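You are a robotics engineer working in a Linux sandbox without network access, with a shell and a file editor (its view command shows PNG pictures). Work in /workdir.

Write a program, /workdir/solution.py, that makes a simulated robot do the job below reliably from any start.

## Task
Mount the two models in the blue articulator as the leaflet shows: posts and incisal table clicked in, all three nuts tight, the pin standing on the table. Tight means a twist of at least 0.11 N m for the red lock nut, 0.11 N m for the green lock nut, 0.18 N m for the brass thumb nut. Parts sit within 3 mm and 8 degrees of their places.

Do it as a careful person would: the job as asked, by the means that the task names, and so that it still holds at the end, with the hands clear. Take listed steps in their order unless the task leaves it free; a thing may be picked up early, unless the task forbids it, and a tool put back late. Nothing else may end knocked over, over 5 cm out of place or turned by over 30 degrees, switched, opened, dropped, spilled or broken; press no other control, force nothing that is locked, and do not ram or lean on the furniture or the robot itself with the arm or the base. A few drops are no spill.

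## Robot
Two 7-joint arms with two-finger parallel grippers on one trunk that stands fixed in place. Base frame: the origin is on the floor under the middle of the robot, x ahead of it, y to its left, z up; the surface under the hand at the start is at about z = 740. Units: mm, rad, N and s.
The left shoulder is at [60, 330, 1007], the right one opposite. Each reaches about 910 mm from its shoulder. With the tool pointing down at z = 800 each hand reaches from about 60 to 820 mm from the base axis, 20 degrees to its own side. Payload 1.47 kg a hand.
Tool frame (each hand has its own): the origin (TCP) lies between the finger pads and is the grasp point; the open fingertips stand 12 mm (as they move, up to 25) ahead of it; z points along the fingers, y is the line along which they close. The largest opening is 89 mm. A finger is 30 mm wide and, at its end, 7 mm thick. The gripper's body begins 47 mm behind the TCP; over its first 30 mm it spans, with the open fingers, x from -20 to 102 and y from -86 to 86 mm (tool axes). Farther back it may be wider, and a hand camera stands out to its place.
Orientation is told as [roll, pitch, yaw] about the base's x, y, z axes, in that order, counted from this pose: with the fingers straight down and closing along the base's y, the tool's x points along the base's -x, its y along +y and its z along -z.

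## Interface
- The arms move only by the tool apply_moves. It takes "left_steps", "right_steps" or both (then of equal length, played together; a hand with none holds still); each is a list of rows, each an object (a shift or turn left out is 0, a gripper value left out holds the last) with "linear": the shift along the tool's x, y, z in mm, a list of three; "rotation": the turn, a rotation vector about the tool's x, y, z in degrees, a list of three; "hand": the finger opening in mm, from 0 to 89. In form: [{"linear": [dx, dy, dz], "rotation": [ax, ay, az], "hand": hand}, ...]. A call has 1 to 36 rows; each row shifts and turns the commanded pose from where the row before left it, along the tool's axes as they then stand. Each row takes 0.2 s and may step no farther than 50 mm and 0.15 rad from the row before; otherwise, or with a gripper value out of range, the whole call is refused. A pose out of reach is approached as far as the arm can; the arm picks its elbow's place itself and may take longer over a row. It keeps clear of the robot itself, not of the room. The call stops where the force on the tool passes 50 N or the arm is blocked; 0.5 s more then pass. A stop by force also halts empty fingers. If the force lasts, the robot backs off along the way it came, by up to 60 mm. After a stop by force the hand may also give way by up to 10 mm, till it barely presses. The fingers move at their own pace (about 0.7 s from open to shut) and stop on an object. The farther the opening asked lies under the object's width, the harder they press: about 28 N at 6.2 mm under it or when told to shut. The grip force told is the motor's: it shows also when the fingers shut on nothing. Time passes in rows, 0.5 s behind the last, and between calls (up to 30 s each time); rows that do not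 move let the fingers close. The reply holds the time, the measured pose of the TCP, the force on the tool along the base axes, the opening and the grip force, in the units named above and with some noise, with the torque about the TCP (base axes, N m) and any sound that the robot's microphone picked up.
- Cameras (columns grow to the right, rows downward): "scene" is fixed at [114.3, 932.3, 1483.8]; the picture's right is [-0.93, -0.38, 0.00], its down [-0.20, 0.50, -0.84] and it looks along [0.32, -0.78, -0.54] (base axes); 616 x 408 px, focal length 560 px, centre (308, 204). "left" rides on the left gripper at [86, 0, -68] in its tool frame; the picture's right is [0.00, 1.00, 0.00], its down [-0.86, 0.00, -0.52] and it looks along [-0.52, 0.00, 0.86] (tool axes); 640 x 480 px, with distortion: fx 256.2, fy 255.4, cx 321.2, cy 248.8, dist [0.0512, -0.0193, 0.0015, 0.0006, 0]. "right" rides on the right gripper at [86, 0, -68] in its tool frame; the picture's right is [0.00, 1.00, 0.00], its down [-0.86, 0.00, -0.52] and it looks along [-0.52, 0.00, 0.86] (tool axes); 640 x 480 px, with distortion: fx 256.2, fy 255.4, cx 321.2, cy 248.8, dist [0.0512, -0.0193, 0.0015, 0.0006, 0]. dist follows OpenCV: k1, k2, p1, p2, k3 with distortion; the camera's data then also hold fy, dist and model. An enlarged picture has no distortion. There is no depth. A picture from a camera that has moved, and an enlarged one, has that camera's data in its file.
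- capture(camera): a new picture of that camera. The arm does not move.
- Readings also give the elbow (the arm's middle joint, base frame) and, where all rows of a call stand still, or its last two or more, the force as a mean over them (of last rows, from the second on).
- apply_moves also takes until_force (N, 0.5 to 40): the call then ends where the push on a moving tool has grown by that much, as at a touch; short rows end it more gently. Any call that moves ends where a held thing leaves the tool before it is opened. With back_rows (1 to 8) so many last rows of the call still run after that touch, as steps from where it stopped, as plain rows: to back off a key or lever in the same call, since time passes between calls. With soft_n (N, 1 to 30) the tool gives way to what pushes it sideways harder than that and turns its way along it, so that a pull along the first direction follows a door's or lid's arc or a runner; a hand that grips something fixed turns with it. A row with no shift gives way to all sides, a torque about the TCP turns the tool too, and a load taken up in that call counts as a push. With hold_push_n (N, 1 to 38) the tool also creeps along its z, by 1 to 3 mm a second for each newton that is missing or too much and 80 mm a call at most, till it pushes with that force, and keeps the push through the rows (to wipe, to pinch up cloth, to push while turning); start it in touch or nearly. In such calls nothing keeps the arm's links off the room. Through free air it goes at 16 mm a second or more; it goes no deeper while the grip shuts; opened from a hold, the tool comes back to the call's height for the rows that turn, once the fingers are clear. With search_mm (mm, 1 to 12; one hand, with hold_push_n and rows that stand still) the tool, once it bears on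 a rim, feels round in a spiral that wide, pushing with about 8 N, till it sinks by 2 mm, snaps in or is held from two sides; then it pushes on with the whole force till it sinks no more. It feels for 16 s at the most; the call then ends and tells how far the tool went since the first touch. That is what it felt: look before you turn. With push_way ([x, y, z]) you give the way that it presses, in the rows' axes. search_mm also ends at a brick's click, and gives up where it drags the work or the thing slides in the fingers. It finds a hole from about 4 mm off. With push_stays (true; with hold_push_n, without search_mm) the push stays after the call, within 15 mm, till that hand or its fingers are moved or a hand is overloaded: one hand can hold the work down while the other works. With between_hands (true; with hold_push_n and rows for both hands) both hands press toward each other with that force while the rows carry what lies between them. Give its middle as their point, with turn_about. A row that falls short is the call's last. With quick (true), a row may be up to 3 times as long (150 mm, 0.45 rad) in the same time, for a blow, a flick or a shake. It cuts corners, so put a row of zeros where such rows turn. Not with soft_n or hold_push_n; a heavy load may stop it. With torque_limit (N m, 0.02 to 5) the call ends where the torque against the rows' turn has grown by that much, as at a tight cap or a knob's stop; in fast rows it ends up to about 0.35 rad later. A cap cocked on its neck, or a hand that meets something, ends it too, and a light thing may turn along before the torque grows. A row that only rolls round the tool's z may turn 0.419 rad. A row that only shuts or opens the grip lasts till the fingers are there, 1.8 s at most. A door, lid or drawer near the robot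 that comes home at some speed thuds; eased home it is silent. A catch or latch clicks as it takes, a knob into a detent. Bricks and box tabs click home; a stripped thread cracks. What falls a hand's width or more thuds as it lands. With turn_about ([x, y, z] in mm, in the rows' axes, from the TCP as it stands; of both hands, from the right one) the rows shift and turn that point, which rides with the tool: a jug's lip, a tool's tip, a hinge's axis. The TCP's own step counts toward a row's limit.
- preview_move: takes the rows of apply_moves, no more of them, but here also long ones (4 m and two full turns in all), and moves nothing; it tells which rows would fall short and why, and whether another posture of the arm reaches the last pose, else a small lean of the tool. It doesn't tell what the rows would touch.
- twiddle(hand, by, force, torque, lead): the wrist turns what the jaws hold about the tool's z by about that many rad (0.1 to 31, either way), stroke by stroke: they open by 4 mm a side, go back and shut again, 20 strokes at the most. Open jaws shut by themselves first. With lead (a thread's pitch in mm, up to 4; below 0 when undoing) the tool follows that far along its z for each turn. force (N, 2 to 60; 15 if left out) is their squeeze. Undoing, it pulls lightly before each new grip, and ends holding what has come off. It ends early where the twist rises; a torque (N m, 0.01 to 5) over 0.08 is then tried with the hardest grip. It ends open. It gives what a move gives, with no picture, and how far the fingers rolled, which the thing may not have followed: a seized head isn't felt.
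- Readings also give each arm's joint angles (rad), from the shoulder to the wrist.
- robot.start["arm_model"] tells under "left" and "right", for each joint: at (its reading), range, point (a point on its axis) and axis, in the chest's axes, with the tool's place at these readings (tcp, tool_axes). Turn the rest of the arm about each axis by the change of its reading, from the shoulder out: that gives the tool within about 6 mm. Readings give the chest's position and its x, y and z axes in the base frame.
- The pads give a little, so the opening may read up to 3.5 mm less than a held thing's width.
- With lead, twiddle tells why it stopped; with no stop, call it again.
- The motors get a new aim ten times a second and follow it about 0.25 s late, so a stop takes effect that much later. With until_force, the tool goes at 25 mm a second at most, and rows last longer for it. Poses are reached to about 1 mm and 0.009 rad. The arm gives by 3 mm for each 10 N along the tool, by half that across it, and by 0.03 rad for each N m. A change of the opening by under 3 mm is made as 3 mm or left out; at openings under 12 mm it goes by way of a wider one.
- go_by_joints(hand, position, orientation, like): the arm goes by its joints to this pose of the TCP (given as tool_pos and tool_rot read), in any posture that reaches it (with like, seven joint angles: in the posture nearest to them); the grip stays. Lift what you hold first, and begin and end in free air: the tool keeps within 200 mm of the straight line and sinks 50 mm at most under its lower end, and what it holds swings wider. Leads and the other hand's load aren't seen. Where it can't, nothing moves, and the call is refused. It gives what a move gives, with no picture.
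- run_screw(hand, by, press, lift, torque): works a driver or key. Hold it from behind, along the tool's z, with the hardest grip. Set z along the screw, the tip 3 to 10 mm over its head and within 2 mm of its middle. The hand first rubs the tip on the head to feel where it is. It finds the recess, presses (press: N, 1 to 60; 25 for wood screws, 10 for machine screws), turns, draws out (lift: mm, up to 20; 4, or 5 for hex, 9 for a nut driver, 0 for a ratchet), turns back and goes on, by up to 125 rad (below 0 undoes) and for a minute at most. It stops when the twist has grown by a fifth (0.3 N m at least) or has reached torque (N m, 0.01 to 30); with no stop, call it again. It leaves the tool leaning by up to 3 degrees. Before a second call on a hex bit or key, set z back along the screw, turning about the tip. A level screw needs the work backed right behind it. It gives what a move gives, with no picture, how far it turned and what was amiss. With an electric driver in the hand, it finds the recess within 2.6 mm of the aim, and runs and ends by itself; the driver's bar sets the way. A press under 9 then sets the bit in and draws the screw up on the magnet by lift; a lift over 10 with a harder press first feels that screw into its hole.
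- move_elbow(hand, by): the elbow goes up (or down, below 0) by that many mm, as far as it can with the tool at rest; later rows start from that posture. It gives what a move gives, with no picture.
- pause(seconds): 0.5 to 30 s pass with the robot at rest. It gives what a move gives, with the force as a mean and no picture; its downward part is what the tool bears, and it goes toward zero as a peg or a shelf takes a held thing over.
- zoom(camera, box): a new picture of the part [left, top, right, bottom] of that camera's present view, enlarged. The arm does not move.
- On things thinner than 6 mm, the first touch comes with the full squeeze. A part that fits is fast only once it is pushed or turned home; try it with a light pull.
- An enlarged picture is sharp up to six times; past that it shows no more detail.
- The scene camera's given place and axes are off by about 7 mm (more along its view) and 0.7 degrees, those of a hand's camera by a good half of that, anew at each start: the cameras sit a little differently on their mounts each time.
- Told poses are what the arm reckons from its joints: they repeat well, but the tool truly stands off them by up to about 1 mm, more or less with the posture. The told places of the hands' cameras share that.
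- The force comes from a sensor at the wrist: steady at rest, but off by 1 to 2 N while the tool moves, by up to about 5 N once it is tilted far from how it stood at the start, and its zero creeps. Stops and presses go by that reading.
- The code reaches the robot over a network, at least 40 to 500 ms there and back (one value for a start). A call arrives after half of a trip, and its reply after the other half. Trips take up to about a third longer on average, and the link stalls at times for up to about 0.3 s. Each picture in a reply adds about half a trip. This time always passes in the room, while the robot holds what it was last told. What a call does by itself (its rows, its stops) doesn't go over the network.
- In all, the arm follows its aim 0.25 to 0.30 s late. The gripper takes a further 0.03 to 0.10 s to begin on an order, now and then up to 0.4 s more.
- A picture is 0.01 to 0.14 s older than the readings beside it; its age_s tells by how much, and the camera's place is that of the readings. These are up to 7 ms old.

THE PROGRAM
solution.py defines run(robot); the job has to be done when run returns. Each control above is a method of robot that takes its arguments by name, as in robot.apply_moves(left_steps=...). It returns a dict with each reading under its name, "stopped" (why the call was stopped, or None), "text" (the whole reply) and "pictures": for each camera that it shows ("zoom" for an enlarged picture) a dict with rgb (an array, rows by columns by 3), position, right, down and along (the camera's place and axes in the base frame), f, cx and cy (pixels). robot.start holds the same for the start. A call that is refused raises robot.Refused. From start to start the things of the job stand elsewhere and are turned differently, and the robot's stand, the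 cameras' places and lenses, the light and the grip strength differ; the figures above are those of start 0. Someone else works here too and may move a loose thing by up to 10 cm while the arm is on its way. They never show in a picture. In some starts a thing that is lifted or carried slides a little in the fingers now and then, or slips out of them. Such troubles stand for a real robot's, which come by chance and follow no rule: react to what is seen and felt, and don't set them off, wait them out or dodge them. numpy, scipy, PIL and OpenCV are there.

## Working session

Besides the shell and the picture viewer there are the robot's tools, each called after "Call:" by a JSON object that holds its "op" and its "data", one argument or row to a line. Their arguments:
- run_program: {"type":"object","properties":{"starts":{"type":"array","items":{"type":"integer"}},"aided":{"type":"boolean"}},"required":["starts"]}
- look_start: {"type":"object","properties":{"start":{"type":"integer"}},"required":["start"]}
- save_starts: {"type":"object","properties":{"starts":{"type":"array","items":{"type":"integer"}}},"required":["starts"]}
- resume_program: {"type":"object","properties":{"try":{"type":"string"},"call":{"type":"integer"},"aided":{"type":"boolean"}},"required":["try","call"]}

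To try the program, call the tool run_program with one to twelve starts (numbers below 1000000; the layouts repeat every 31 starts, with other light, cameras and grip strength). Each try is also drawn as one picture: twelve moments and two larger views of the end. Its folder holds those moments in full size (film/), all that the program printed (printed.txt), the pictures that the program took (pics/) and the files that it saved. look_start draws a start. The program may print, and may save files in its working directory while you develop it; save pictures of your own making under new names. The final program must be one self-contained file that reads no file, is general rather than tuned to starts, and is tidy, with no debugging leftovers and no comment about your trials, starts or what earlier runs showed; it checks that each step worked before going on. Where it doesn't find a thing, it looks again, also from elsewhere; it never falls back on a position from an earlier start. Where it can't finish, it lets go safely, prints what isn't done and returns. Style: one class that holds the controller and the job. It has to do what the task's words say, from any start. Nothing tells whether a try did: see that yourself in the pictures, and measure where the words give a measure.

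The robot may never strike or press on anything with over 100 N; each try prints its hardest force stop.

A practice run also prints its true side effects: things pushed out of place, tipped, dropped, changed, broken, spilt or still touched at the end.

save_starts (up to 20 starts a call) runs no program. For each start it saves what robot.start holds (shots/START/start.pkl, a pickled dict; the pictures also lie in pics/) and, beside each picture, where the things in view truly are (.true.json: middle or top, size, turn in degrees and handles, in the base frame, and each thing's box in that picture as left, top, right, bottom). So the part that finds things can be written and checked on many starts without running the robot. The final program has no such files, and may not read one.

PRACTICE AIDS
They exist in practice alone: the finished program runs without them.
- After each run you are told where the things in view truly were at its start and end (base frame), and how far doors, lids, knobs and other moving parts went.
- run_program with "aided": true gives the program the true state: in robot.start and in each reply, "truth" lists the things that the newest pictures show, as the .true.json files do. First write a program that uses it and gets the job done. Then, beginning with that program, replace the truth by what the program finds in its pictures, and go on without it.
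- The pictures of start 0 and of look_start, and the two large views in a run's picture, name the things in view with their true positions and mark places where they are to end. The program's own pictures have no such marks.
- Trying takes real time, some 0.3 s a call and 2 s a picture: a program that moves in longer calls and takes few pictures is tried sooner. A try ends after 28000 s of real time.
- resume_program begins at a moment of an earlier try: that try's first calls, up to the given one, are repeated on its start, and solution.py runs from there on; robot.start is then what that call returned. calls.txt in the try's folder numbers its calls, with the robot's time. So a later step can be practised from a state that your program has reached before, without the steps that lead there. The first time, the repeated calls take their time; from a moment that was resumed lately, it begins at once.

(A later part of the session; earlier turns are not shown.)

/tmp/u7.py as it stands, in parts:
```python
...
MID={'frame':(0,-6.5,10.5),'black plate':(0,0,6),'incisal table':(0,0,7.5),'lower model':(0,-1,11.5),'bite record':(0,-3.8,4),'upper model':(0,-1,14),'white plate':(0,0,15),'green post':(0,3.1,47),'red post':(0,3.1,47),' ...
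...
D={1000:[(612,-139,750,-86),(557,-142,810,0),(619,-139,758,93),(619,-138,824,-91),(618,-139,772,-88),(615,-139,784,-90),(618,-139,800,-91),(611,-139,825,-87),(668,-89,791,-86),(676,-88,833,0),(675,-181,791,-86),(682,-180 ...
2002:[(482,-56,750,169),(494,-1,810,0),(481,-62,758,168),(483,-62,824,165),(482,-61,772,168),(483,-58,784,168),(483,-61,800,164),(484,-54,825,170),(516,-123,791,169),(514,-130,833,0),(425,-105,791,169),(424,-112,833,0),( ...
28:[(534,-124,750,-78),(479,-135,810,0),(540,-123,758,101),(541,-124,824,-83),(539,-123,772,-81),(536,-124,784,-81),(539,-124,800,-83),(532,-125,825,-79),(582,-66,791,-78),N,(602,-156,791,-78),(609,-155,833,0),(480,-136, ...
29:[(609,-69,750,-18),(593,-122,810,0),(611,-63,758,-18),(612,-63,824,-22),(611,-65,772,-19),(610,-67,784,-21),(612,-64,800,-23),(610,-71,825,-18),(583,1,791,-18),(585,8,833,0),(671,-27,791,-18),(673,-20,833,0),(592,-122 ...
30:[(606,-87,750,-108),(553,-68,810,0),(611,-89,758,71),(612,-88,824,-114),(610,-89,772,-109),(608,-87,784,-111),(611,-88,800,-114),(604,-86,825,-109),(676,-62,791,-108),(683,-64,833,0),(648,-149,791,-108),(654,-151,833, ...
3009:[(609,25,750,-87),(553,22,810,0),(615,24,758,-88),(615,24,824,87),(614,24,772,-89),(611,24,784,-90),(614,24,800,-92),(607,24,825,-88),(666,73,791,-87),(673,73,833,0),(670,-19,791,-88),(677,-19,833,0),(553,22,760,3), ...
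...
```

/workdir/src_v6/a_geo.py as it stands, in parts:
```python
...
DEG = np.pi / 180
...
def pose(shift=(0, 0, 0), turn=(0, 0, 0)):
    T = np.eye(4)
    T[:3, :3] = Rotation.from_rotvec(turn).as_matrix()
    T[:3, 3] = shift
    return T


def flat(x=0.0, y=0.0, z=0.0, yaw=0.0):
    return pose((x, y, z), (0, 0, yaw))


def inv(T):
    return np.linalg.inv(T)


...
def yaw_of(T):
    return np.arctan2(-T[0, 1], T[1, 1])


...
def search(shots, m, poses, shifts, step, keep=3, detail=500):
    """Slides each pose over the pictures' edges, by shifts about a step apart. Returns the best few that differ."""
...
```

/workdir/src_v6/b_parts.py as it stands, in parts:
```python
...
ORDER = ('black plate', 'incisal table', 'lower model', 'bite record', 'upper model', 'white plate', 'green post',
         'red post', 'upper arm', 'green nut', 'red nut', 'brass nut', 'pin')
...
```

View /tmp/m.png

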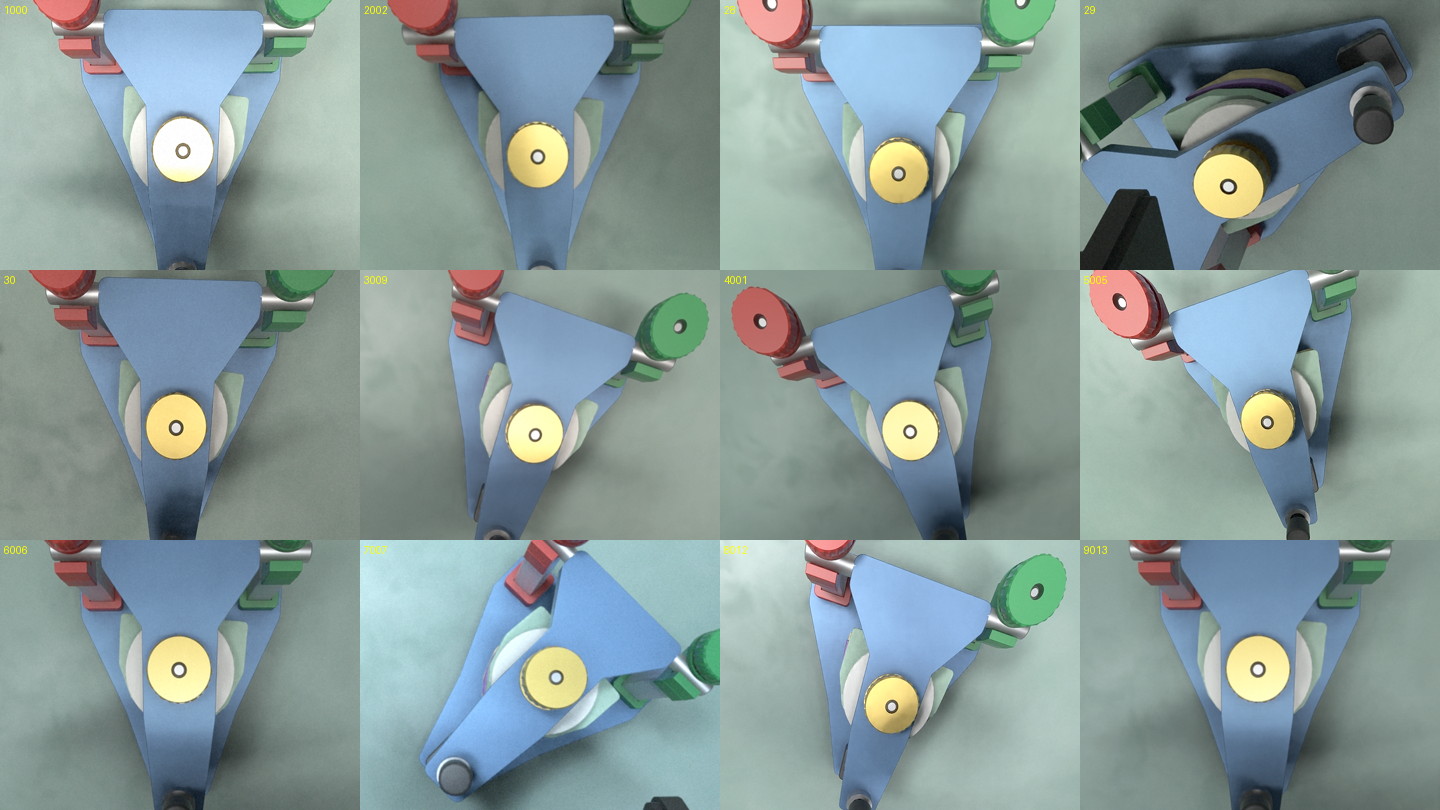

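View /workdir/runs/043_start28/film.png

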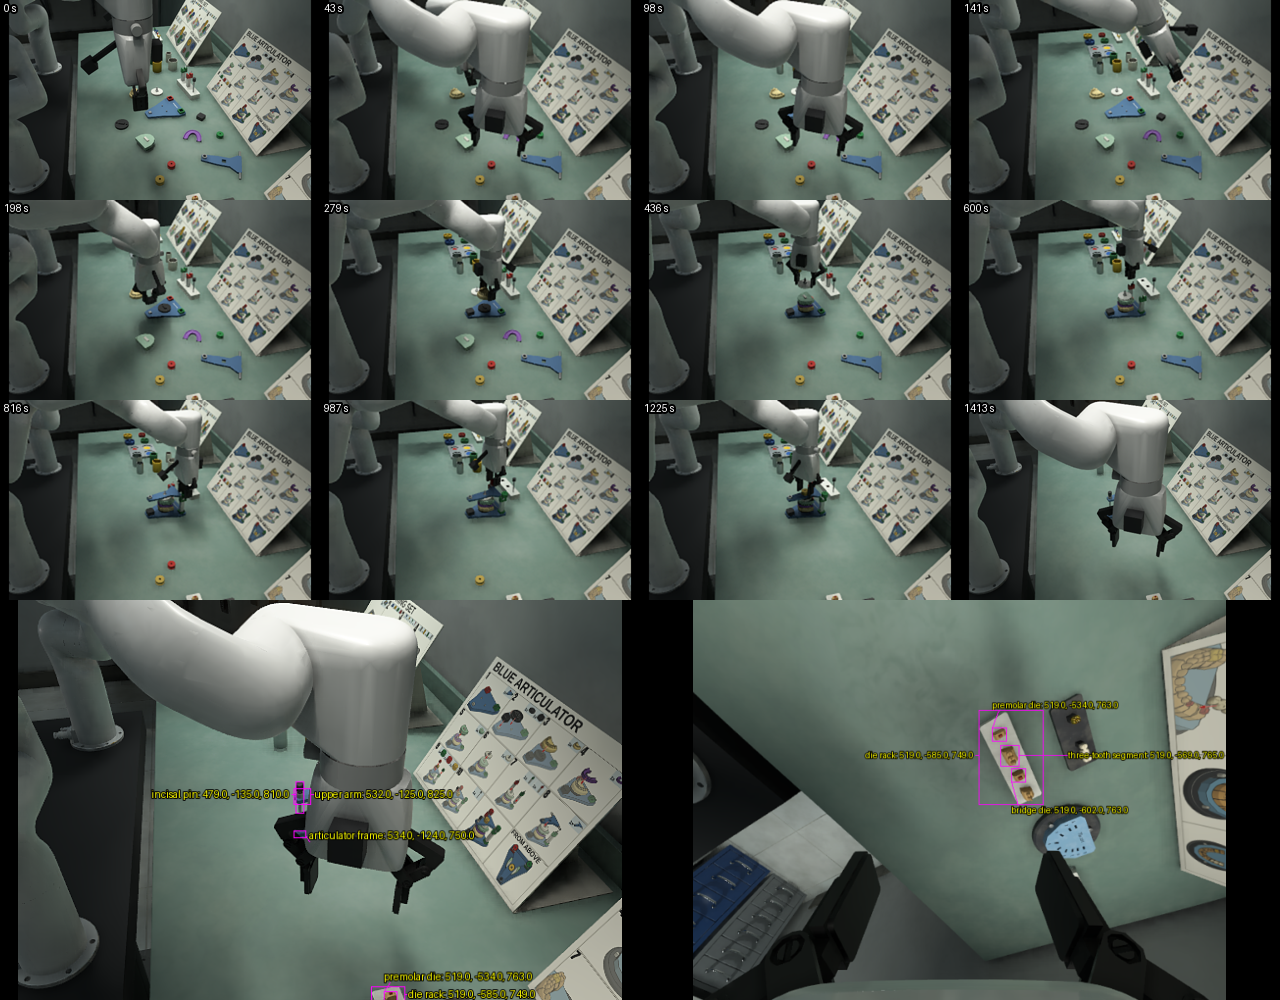

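```bash
cd /workdir && export OMP_NUM_THREADS=1 && cat >> /tmp/u7.py <<'E'
print('x offsets in the frame: lower record upper plate arm(yaw) pin')
for s,rows in D.items():
    W={k:flat(*r[:3],r[3]*DEG)@pose(-np.array(MID[k])) for k,r in zip(K,rows) if r}
    E={k:inv(P[k].seat)@inv(W['frame'])@W[k] for k in ORDER if k in W}
    print(s,[round(float(E[k][0,3]),1) if k in E else None for k in ('incisal table','lower model','bite record','upper model','white plate','upper arm','pin')],round(yaw_of(E['upper arm'])/DEG))
E
python3 /tmp/u7.py | tail -13; cat > /tmp/u8.py <<'E'
import re,glob,numpy as np
from scipy.spatial.transform import Rotation
def P(m):
    T=np.eye(4); T[:3,3]=np.array(m[2].split(),float); T[:3,:3]=Rotation.from_euler('xyz',np.array(m[3].split(),float),degrees=True).as_matrix(); return T
for d in sorted(glob.glob('/workdir/runs/042*')+glob.glob('/workdir/runs/041*')+glob.glob('/workdir/runs/038*')):
    out=[];F=None;stage=''
    for l in open(d+'/log.txt'):
        m=re.match(r'==== (.*?):',l)
        if m: stage=m[1]
        m=re.search(r'measure (.*?) \d\.[3-9]\d \[(.*?)\] rpy\[(.*?)\]',l)
        if not m: continue
        if m[1]=='frame': F=P(m)
        elif F is not None and stage and m[1] in('white plate','upper arm','pin','upper model'):
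            T=np.linalg.inv(F)@P(m)
            if T[2,3]>20 and np.hypot(*T[:2,3])<70:
                yaw=np.degrees(np.arctan2(T[1,0],T[0,0]))
                out.append(f"{stage[:1]}{stage.split()[-1][:1]}:{m[1].split()[-1][:3]} {T[0,3]:+.1f}"+(f"/{yaw:+.1f}" if m[1]=='upper arm' else ''))
    print(d[-11:],' '.join(out[-9:]))
E
python3 /tmp/u8.py | cut -c1-200
```

```text
x offsets in the frame: lower record upper plate arm(yaw) pin
1000 [0.2, 0.5, 0.5, 0.5, -0.5, 0.1, -0.8] -1
2002 [-0.3, -0.9, -1.3, -1.8, -2.1, -1.7, -1.3] 1
28 [0.5, 0.1, 0.6, 1.1, 1.5, 0.7, -0.7] -1
29 [0.2, 0.7, 0.5, 1.4, 1.0, 1.6, 1.2] 0
30 [None, 0.7, -0.4, -0.5, -0.9, -0.2, -1.7] -1
3009 [0.1, 1.3, 1.3, 1.3, 1.3, 1.0, 0.1] -1
4001 [-0.0, 0.9, 1.2, 1.0, 1.9, 2.0, 2.0] 0
5005 [-0.5, 0.3, -0.2, -0.6, -0.6, -0.8, -0.5] 0
6006 [-0.3, 1.2, None, 1.2, 1.0, 0.4, -1.4] -1
7007 [0.8, 0.6, 0.0, 0.6, -0.5, -0.8, -1.2] 0
8012 [0.5, 1.3, 1.7, 1.4, 1.6, 1.4, 1.7] 0
9013 [-0.3, -0.8, -1.1, -1.7, -2.0, -1.7, -3.4] -1
38_start100 um:mod -0.1 wp:pla -0.2 ua:arm -0.7/+0.0 bn:pla +0.2 pp:arm +1.0/-0.6 pp:arm +0.9/+0.5 pp:pin +1.4
38_start103 um:mod -0.2 wp:pla -0.4 ua:arm -0.9/-0.0
38_start104 um:mod -0.4 wp:pla -0.8 ua:arm -1.1/+0.1 bn:pla -1.5 pp:arm +1.7/-0.8 pp:pin +1.2
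38_start105 um:mod -0.2 wp:pla +0.0 ua:arm -0.6/+0.1 bn:pla -0.2 pp:arm +1.0/-0.7 pp:pin -0.0
38_start106 um:mod +0.5 wp:pla +0.2 ua:arm +0.3/+0.0 bn:pla -0.4 pp:arm -0.9/-0.7 pp:pin -0.9
38_start107 um:mod -0.2 wp:pla -0.7 ua:arm -0.7/-0.1 bn:pla -1.9 pp:arm +1.0/-0.3 pp:pin -0.0
38_start108 um:mod +0.1 wp:pla +0.4 ua:arm +0.6/+0.3 bn:pla +0.4 pp:arm -1.7/-0.3 pp:pin -3.6 pp:pin -3.4 pp:arm -2.1/-0.8 pp:pin -2.2
038_start93 um:mod -0.3 wp:pla +0.6 ua:arm +1.0/-0.1 bn:pla +0.9 pp:arm +0.8/+0.0 pp:pin +0.2
038_start94 um:mod -0.5 wp:pla -0.6 ua:arm -0.7/+0.2 bn:pla -0.0 pp:arm +1.2/-0.1 pp:pin -1.2
038_start95 um:mod -0.2 wp:pla +0.0 ua:pla +0.4 ua:arm -0.2/+0.2 bn:pla -0.3 pp:arm -0.4/-0.1 pp:arm -1.4/-0.9 pp:pin -3.4
038_start96 ua:arm -0.2/+0.1 bn:pla -1.2 pp:arm +1.1/+0.3 pp:arm +1.3/-0.0 pp:arm +1.2/-0.0 pp:arm +0.9/-0.0 pp:arm +0.8/+0.0 pp:arm +0.9/-0.0 pp:arm +0.5/+0.1
038_start97 um:mod +0.0 wp:pla +0.1 ua:arm -0.5/+0.1 bn:pla -0.3 pp:arm -1.8/-0.0 pp:pin -2.4
041_start17 ua:pla -5.0 ua:arm -2.5/+0.0 ua:arm -2.7/-0.1 ua:arm -2.8/+0.1 ua:arm -2.6/+0.1 ua:arm -2.7/+0.1 bn:pla -1.7 pp:arm +0.5/+0.2 pp:pin -0.2
041_start18 ua:pla +2.7 ua:pla +3.4 ua:pla +3.4 ua:pla +3.3 ua:pla +3.4 ua:arm +0.6/-0.1 bn:pla +0.1 pp:arm -1.3/+0.1 pp:pin -0.9
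041_start23 um:mod +0.3 wp:pla +0.4 ua:arm +0.2/-0.3 bn:pla +1.8
041_start24 um:mod -0.2 wp:pla -0.3 ua:arm -0.5/-0.2 bn:pla +0.3 pp:arm +1.2/-0.8 pp:pin +0.6
041_start25 
041_start26 ua:pla +0.3 ua:pla +0.4 ua:pla +0.6 ua:pla +0.6 ua:pla +0.2 ua:arm -0.6/+0.1 bn:pla -0.2 pp:arm +0.1/-0.7 pp:pin -0.7
041_start54 um:mod -0.0 wp:pla -0.6 ua:arm -0.2/+0.1 bn:pla +0.3 pp:arm -0.2/-0.5 pp:pin +0.8
041_start55 um:mod -0.2 wp:pla -0.2 ua:arm -0.5/-0.1 bn:pla +0.2 pp:arm +0.5/-0.4 pp:pin -0.5
041_start57 um:mod -0.1 wp:pla +0.5
042_start47 um:mod -0.3 wp:pla -0.7 ua:pla -0.8 ua:arm -1.4/+0.1 bn:pla -1.5 pp:arm +0.9/+0.5 pp:pin -0.1
042_start48 um:mod -0.3 wp:pla +0.3 ua:pla +0.4 ua:arm +0.2/+0.2 bn:pla +0.7 pp:arm +0.6/-0.8 pp:pin -0.5
042_start49 um:mod -0.6 wp:pla -1.1 ua:arm -1.7/-0.1 bn:pla -1.5 bn:pla -1.3 pp:arm +0.5/+0.0 pp:pin -0.1
042_start50 um:mod -0.3 wp:pla -0.2 ua:arm +0.1/+0.3 bn:pla +0.1 pp:arm +1.4/-0.8 pp:pin +0.0
042_start51 um:mod -0.1 wp:pla -0.4 ua:arm -1.0/+0.1 bn:pla +0.0 pp:arm -0.5/-0.8 pp:pin -1.0
042_start52 um:mod +0.4 wp:pla +0.3 ua:arm +0.2/-0.1 bn:pla -0.2 pp:arm -0.3/-0.7 pp:pin +1.0
042_start53 um:mod -0.5 wp:pla -0.0 ua:arm -0.1/+0.1 bn:pla +0.0 pp:arm +1.7/-0.7 pp:pin -1.6
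042_start56 um:mod -0.4 wp:pla -0.9 ua:pla -1.4 ua:arm -1.2/+0.0 bn:pla -0.5 pp:arm +1.4/-0.9 pp:pin +1.1
042_start57 um:mod -0.0 wp:pla +0.4 ua:pla +3.3 ua:arm +0.7/-0.0 bn:pla +0.4 pp:arm +0.4/-0.2 pp:pin +0.3
042_start58 um:mod +0.4 wp:pla +0.5 ua:arm +0.3/-0.0 bn:pla +0.5 pp:arm +0.7/-0.4 pp:pin -0.2
042_start85 um:mod -0.4 wp:pla +0.0 ua:arm -1.0/-0.1 bn:pla -0.5 pp:arm -0.3/-0.8 pp:pin -1.6
042_start86 um:mod +0.5 hp:mod +0.1 wp:pla -0.4 ua:arm -0.3/-0.3 bn:pla +0.2 pp:arm +1.2/-0.7 pp:pin +0.4
```

```bash
cd /workdir; ls; wc -l src/*.py solution.py; cmp solution.py solution_v6.py && echo same
```

```text
__pycache__
build.sh
dev
pics
runs
shots
solution.py
solution_v5.py
solution_v6.py
src
src_v1
src_v2
src_v3
src_v4
src_v5
src_v6
start0
tools_layout.py
   476 src/a_geo.py
   244 src/b_parts.py
   963 src/c_job.py
   130 src/d_dev.py
     4 src/e_run.py
  1687 solution.py
  3504 total
same
```

```bash
cd /workdir; cat src/b_parts.py
```

```text
# ---------------------------------------------------------------- the parts
# Each part's origin lies under its axis or key, y points to the articulator's back, z up.

def frame_model():
    solids = [solid(mirrored([(17.2, -78.7), (35.4, -21.9), (60.8, 35.1), (60.8, 65.75)], [5.9] * 4), 0, 12, show='ts'),
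              solid(box(11.9, 11.9, 0, -62), 12, 18, box(9.8, 9.8, 0, -62))]
    for side in (-1, 1):
        solids += [solid(box(22.8, 22.8, 46 * side, 50, 2.9), 12, 20.9),
                   solid(box(14.7, 14.7, 46 * side, 50), 4, 20.9, cut=True, show='t'),
                   solid(circle(2.75, 19 * side, 0, 16), 12, 15, show='sb'),
                   solid(circle(2.75, 19 * side, 0, 16), 15, 17.1, circle(1.45, 19 * side, 0, 16), show='t')]
    return model(*solids)


def key(z):
    return solid(box(23.8, 9.8), z, z + 4.4, box(20.9, 6.9), weight=1.5)


def cast_outline():
    half = [(13.7, -24.7), (24.5, -13.3), (30.8, 2.3), (30.8, 25.7)]
    return rounded([(0, -28.0)] + half + [(-x, y) for x, y in half[::-1]], [6, 6, 6, 6, 2, 2, 6, 6, 6])


def teeth(z0, z1, show):
    row = [(2.6, -20.5, 4.2, 5.3, 5), (7.4, -18.9, 4.6, 5.1, 25), (12.1, -15.3, 5.5, 6.0, 45),
           (16.4, -11.1, 5.8, 6.7, 55), (19.3, -5.4, 5.6, 7.1, 68), (21.9, 2.7, 8.7, 9.1, 78),
           (23.4, 11.8, 7.6, 8.9, 85)]
    return [solid(box(w, d, radius=0.42 * min(w, d)), z0, z1, show=show, weight=0.3,
                  at=flat(side * x, y, 0, side * turn * DEG)) for x, y, w, d, turn in row for side in (-1, 1)]


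def arch_band(half_width):
    half = np.array([(8.4, -18.6), (15.45, -12.3), (20.65, -2), (23.2, 10), (24, 20.15)])
    line = np.r_[half[::-1] * [-1, 1], [(0, -20.6)], half]
    s = np.r_[0, np.cumsum(np.linalg.norm(np.diff(line, axis=0), axis=1))]
    curve, t = CubicSpline(s, line), np.linspace(0, s[-1], 45)
    out = half_width * unit(curve(t, 1))[:, ::-1] * [1, -1]
    return np.r_[curve(t) + out, (curve(t) - out)[::-1]]


def arm_model():
    outline = mirrored([(11.5, -72), (16.9, -19.4), (16.9, 18.65), (33.9, 42.85), (33.9, 54.9)], [4, 0, 0, 4, 4])
    axles = [solid(circle(4, corners=24), 33.9, 55.8, show='ts', at=pose((0, 49.8, 4), (0, side * np.pi / 2, 0)),
                   weight=0.5) for side in (-1, 1)]
    return model(solid(outline, 0, 8, show='ts'), solid(box(13, 13), 0, 8, cut=True, show='t'),
                 solid(circle(8, 0, -62, 28), 8, 16.2), solid(circle(4.9, 0, -62, 20), 0, 16.2, cut=True, show='t'),
                 *axles)


def stud(radius, z0, z1, y=0.0):
    return [solid(circle(radius, 0, y, 20), z0, z1 - 1.7, show='bs'),
            solid(circle(radius, 0, y, 20), z1 - 1.7, z1, circle(radius - 1, 0, y, 20), show='t')]


def post_model():
    return model(solid(box(13.7, 13.7), 0, 62.2, show='bs'), solid(box(13.8, 25.7, 0, 3.1), 62.2, 72.5, show='bs'),
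                 solid(box(13.8, 5.2, 0, -7.15), 72.5, 81.8, box(13.8, 4, 0, -7.1)),
                 solid(box(13.8, 11.4, 0, 10.25), 72.5, 81.8, box(13.8, 10, 0, 10.2)), *stud(2.5, 81.8, 94, 10.2))


def nut_model(radius, bore):
    return model(solid(circle(radius), 0, 3, show='bs'), solid(circle(radius - 1.5), 3, 5, show=''),
                 solid(circle(radius - 0.1), 5, 14, show='s'), solid(circle(radius - 0.65), 13, 14.2, show='t'),
                 solid(circle(bore, corners=20), 0, 14.2, cut=True, show='t', weight=2),
                 solid(circle(bore + 0.4, corners=20), 0, 0.5, cut=True, show='b', weight=2))


def holds(turns, width, floor, depth, x=0.0, y=0.0, gape=None):
    """Ways to grip a part: across this width at x, y, with the pads covering it from floor to floor + depth.

    Opened to gape, the fingers pass over the part.
    """
    return [SimpleNamespace(turn=turn * DEG, width=width, floor=floor, depth=depth, middle=(x, y, floor + depth / 2),
                            gape=gape or width + 8) for turn in turns]


def part(shape, fold, colour, seat=None, grips=(), spare=(), entry=9, snug=None, tilt=16, rest=0.0, doubt=0.0):
    """A part looks the same at fold turns (0: any), and belongs at seat in the frame.

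    It is set in with one of its grips, the hand leaning by tilt degrees at most; spare grips serve to move it about.
    On its way in it may touch from the height entry on, and has little play from snug on.
    Until it is fastened it stands rest above its seat, give or take the doubt. Of a tall part only the head is coloured.
    """
    tall = bool(shape.high[2] > 60)
    return SimpleNamespace(model=shape, fold=fold, colour=colour, seat=seat, grips=list(grips), spare=list(spare),
                           entry=entry, snug=snug or entry, tilt=tilt, rest=rest, doubt=doubt, tall=tall,
                           head=shape.cloud[(shape.cloud[:, 2] > 62 * tall) & (shape.cloud[:, 2] < 86)].mean(0))


def make_parts():
    anyhow, across, along = range(0, 360, 15), (90, 270), (0, 180)
    post, lock_nut = post_model(), nut_model(12.4, 2.86)
    black = model(solid(circle(26), 0, 7.9), key(7.9),
                  *(solid(circle(3.4, x, 0, 20), 0, 7.9, cut=True, show='t', weight=1.5) for x in (-19, 19)))
    white = model(solid(circle(26), 0, 8), solid(box(12, 12), 8, 14.5, box(10, 10), weight=1.5), *stud(3, 14.5, 30.1))
    record = model(solid(arch_band(8), 0, 8.2), solid(arch_band(4.75), 5.7, 8.2, arch_band(6.25), cut=True, show='tb',
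                                                      weight=0.4))
    pin = model(solid(circle(1, corners=20), 0, 5, circle(3, corners=20), show='s'),
                solid(circle(3, corners=20), 5, 72.4, show='s'), solid(circle(6.9, corners=28), 72.4, 85.7, weight=2.5))
    sockets = [h for x in (-46, 46) for h in holds(across + along, 22.8, 13.5, 7.4, x, 50)]
    posts = [h for x in (-46, 46) for h in holds(across, 13.8, 40, 20, x, 50)]
    stem, knurl = holds(across, 13.8, 47, 30, y=1), holds(anyhow, 24.8, 4, 10)
    shaft = [h for z in (0, 28) for h in holds(across, 13.7, z, 28) + holds(along, 13.7, z, 28, gape=40)]
    shaft += holds(along, 25.7, 62, 16, y=3.1)
    corners = holds((40, 220), 63, 1.3, 7, -7.5, -1.5) + holds((140, 320), 63, 1.3, 7, 7.5, -1.5)
    return {
        'frame': part(frame_model(), 1, 'blue', grips=posts, spare=sockets),
        'rack': part(model(solid(box(140, 44, radius=4), 0, 24.1, show='ts')), 2, 'white'),
        'black plate': part(black, 2, 'black', flat(z=12), holds(anyhow, 52, 1.5, 6.5)),
        'incisal table': part(model(solid(box(27.8, 27.8, radius=3.8), 0, 14.9)), 4, 'black', flat(0, -62, 12),
                              holds(across + along, 27.8, 2.5, 12), entry=10, rest=1),
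        'lower model': part(model(solid(cast_outline(), 0, 11.1), *teeth(11.1, 21.7, 't')), 1, 'yellow', flat(z=20.5),
                            holds(across, 61.6, 1.5, 9.5, y=11), holds(along, 53, 1.5, 9.5, y=-0.9)),
        'bite record': part(record, 1, 'purple', flat(z=40.3), holds(across, 63.5, 1.3, 7, y=11), corners),
        'upper model': part(model(solid(cast_outline(), 12.5, 23.2), key(23.2), *teeth(0, 12.5, '')), 1, 'mint',
                            flat(z=45.7), holds(across, 61.6, 12, 11, y=11), holds(along, 53, 12, 11, y=-0.9)),
        'white plate': part(white, 4, 'white', flat(z=69.1), holds(anyhow, 52, 1.5, 6.5), tilt=0),
        'green post': part(post, 1, 'green', flat(46, 50, 4), stem, shaft, entry=24, tilt=40, rest=1.8, doubt=7.5),
        'red post': part(post, 1, 'red', flat(-46, 50, 4), stem, shaft, entry=24, tilt=40, rest=1.8, doubt=7.5),
        'upper arm': part(arm_model(), 1, 'blue', flat(z=76.5), holds(across, 33.8, 1.3, 6.7, y=3),
                          holds((0, 30, 150, 180, 210, 330), 16, 9.3, 6.9, y=-62), entry=27, snug=11, rest=0.4),
        'green nut': part(lock_nut, 0, 'green', flat(46, 60.2, 85.8), knurl, entry=18, tilt=0, rest=4.7, doubt=3),
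        'red nut': part(lock_nut, 0, 'red', flat(-46, 60.2, 85.8), knurl, entry=18, tilt=0, rest=4.7, doubt=3),
        'brass nut': part(nut_model(13.9, 3.37), 0, 'yellow', flat(z=84.5), holds(anyhow, 27.8, 4, 10), entry=20, tilt=0,
                          rest=6.3, doubt=3),
        'pin': part(pin, 0, 'black', flat(0, -62, 27), holds(anyhow, 13.8, 71.5, 14),
                    [h for z in (8, 34) for h in holds(anyhow, 6, z, 24, gape=22)], entry=72, tilt=40, rest=0.4),
    }


ORDER = ('black plate', 'incisal table', 'lower model', 'bite record', 'upper model', 'white plate', 'green post',
         'red post', 'upper arm', 'green nut', 'red nut', 'brass nut', 'pin')
STACK = ('black plate', 'lower model', 'bite record', 'upper model', 'white plate', 'upper arm')
POSTS = ('green post', 'red post')
RACKED = {'green post': flat(-52, 0, 6.4), 'red post': flat(0, 0, 6.4), 'pin': flat(48, 0, 6.4)}
MOUTH = model(solid(box(15, 15), 16.7, 17.7))  # of a post's hole in the rack, which looks like a black thing
BASES = {'upper arm': 'white plate', 'green nut': 'green post', 'red nut': 'red post', 'brass nut': 'white plate',
         'pin': 'upper arm'}
CLICKS = {'incisal table': 14.9, 'green post': 81.8, 'red post': 81.8}  # the height of the face to press on
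THREADS = {'green nut': (0.8, 0.2), 'red nut': (0.8, 0.2), 'brass nut': (1.0, 0.27)}  # pitch, and twist in N m


# ---------------------------------------------------------------- the hands

SIDE = {'left': 1, 'right': -1}
DOWN = np.diag([-1.0, 1, -1, 1])
PLAIN_POSTURE = [-0.45, -0.1, 0, 2.1, 0, 1.15, -1.5]
MOUNT = np.array([[0, -0.8563, -0.5165, 86], [1, 0, 0, 0], [0, -0.5165, 0.8563, -68], [0, 0, 0, 1.0]])


def tool_pose(position, yaw, tilt=0.0):
    """Fingers down, then tilted toward the camera's side; at yaw 0 that side faces the robot."""
    return flat(*position, yaw) @ pose(turn=(0, tilt, 0)) @ DOWN


def fingertip(opening):
    """How far the fingertips stand ahead of the TCP; they swing on 55 mm links."""
    return np.sqrt(55 ** 2 - (opening / 2 - 9) ** 2) - 30


def hand_boxes(opening):
    """Fingers, knuckles, body, camera and wrist, as low and high corners for the tool's half with y > 0."""
    tip, y = fingertip(opening), opening / 2
    return np.array([[(-15, y, tip - 19), (15, y + 7, tip)],
                     [(-16, y, tip - 42), (16, y + 13, tip - 19)],
                     [(-18, y, tip - 55), (18, y + 25, tip - 42)],
                     [(-20, 0, -110), (20, y + 42, tip - 55)],
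                     [(55, 0, -125), (110, 25, -47)],
                     [(-48, 0, -300), (48, 55, -77)]])


@cache
def finger_model(opening):
    return model(*(solid(box(high[0] - low[0], high[1] - low[1] + 1, 0, side * (low[1] + high[1]) / 2),
                         low[2], high[2] + 0.5) for low, high in hand_boxes(opening)[:3] for side in (-1, 1)))


def hand_clearance(T, opening, cloud):
    local = apply(inv(T), cloud[(np.abs(cloud[:, :2] - apply(T, (0, 0, -135))[:2]) < 190).all(1)])
    local[:, 1] = np.abs(local[:, 1])
    low, high = hand_boxes(opening).transpose(1, 0, 2)[:, :, None]
    outside = np.maximum(np.maximum(low - local, local - high), 0)
    return np.sqrt((outside ** 2).sum(2).min(initial=1e4))


def heights(T, opening):
    """How far the fingers' rounded ends, and the rest of the hand, stand over the table."""
    low, high = hand_boxes(opening).transpose(1, 0, 2)
    low[:, 1] = -high[:, 1]
    lowest = np.minimum(low * T[2, :3], high * T[2, :3]).sum(1) + T[2, 3] - TABLE
    return lowest[0] + 3 * (abs(T[2, 0]) + abs(T[2, 2]) - 1), lowest[1:].min()


def grasp(hold, tilt):
    """The tool's pose in a part's frame; on a low part the fingers' lowest corner is at the hold's floor."""
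    aside = min(10.0, 30 * tilt) if hold.depth < 13 else 0.0
    anchor = (-aside, 0, fingertip(hold.width) - hold.depth / 2)
    T = tool_pose(hold.middle, hold.turn, tilt) @ pose(-np.array(anchor))
    lowest = apply(T, [(x, 0, fingertip(hold.width) - 3) for x in (-12, 12)])[:, 2].min() - 3
    return raised(T, hold.floor - lowest) if hold.depth < 13 else T


def grasps(grips, tilt):
    return [(hold, grasp(hold, lean * DEG)) for lean in range(0, tilt + 1, 4) for hold in grips]


def pinches(hold, source):
    """Grasps from all sides for a part that lies at source, with the fingers just clear of the table.

    A narrow part may also be taken a little askew.
    """
    tip, found = fingertip(hold.width), []
    for tilt, skew in product(range(-180, 180, 6), (0, -9, 9) if hold.width < 26 else (0,)):
        T = source @ tool_pose(hold.middle, hold.turn, tilt * DEG) @ pose(turn=(skew * DEG, 0, 0))
        if lean_of(T @ DOWN) < 75 * DEG:
            T = T @ pose((np.clip(20 * T[2, 0], -7, 7), 0, 9 - tip))
            T = raised(T, max(0.0, 1 - heights(T, hold.width + 11)[0]))
            x, _, z = apply(inv(T) @ source, hold.middle)
            found += [(hold, inv(source) @ T)] * int(abs(x) < 13 and z < tip - 1.5)
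    return found


def squared(hold, G):
    """The grasp G, once the fingers have turned the part square to their pads."""
    return about(G, hold.middle, np.cross(G[:3, 1], flat(yaw=hold.turn)[:3, 1]))


def landings(p, hold, spots):
    """Poses in which a held part touches the table at the spots, upright or tipped about the closing line."""
    axis, found, stands = flat(yaw=hold.turn)[:3, 1], [], p.fold or not p.tall
    tips = (60, 75, 90) if p.tall else range(8, 181, 8)
    for angle in [0] * bool(stands) + [way * tip for tip in tips for way in (-1, 1)]:
        T = pose(turn=axis * angle * DEG) @ pose(-p.model.middle)
        found += [spot @ raised(T, -apply(T, p.model.corners)[:, 2].min()) for spot in spots]
    return found


def drawback(p, T):
    """What speaks against letting go of a part in this pose: a squat one drops onto its base unless it leans far."""
    lean = lean_of(T) / DEG
    if p.tall:
        return 0.0 if lean < 5 else 250 + abs(lean - 90)
    return 0.8 * lean + 100 * np.clip((lean - 58) / 15, 0, 2)
```

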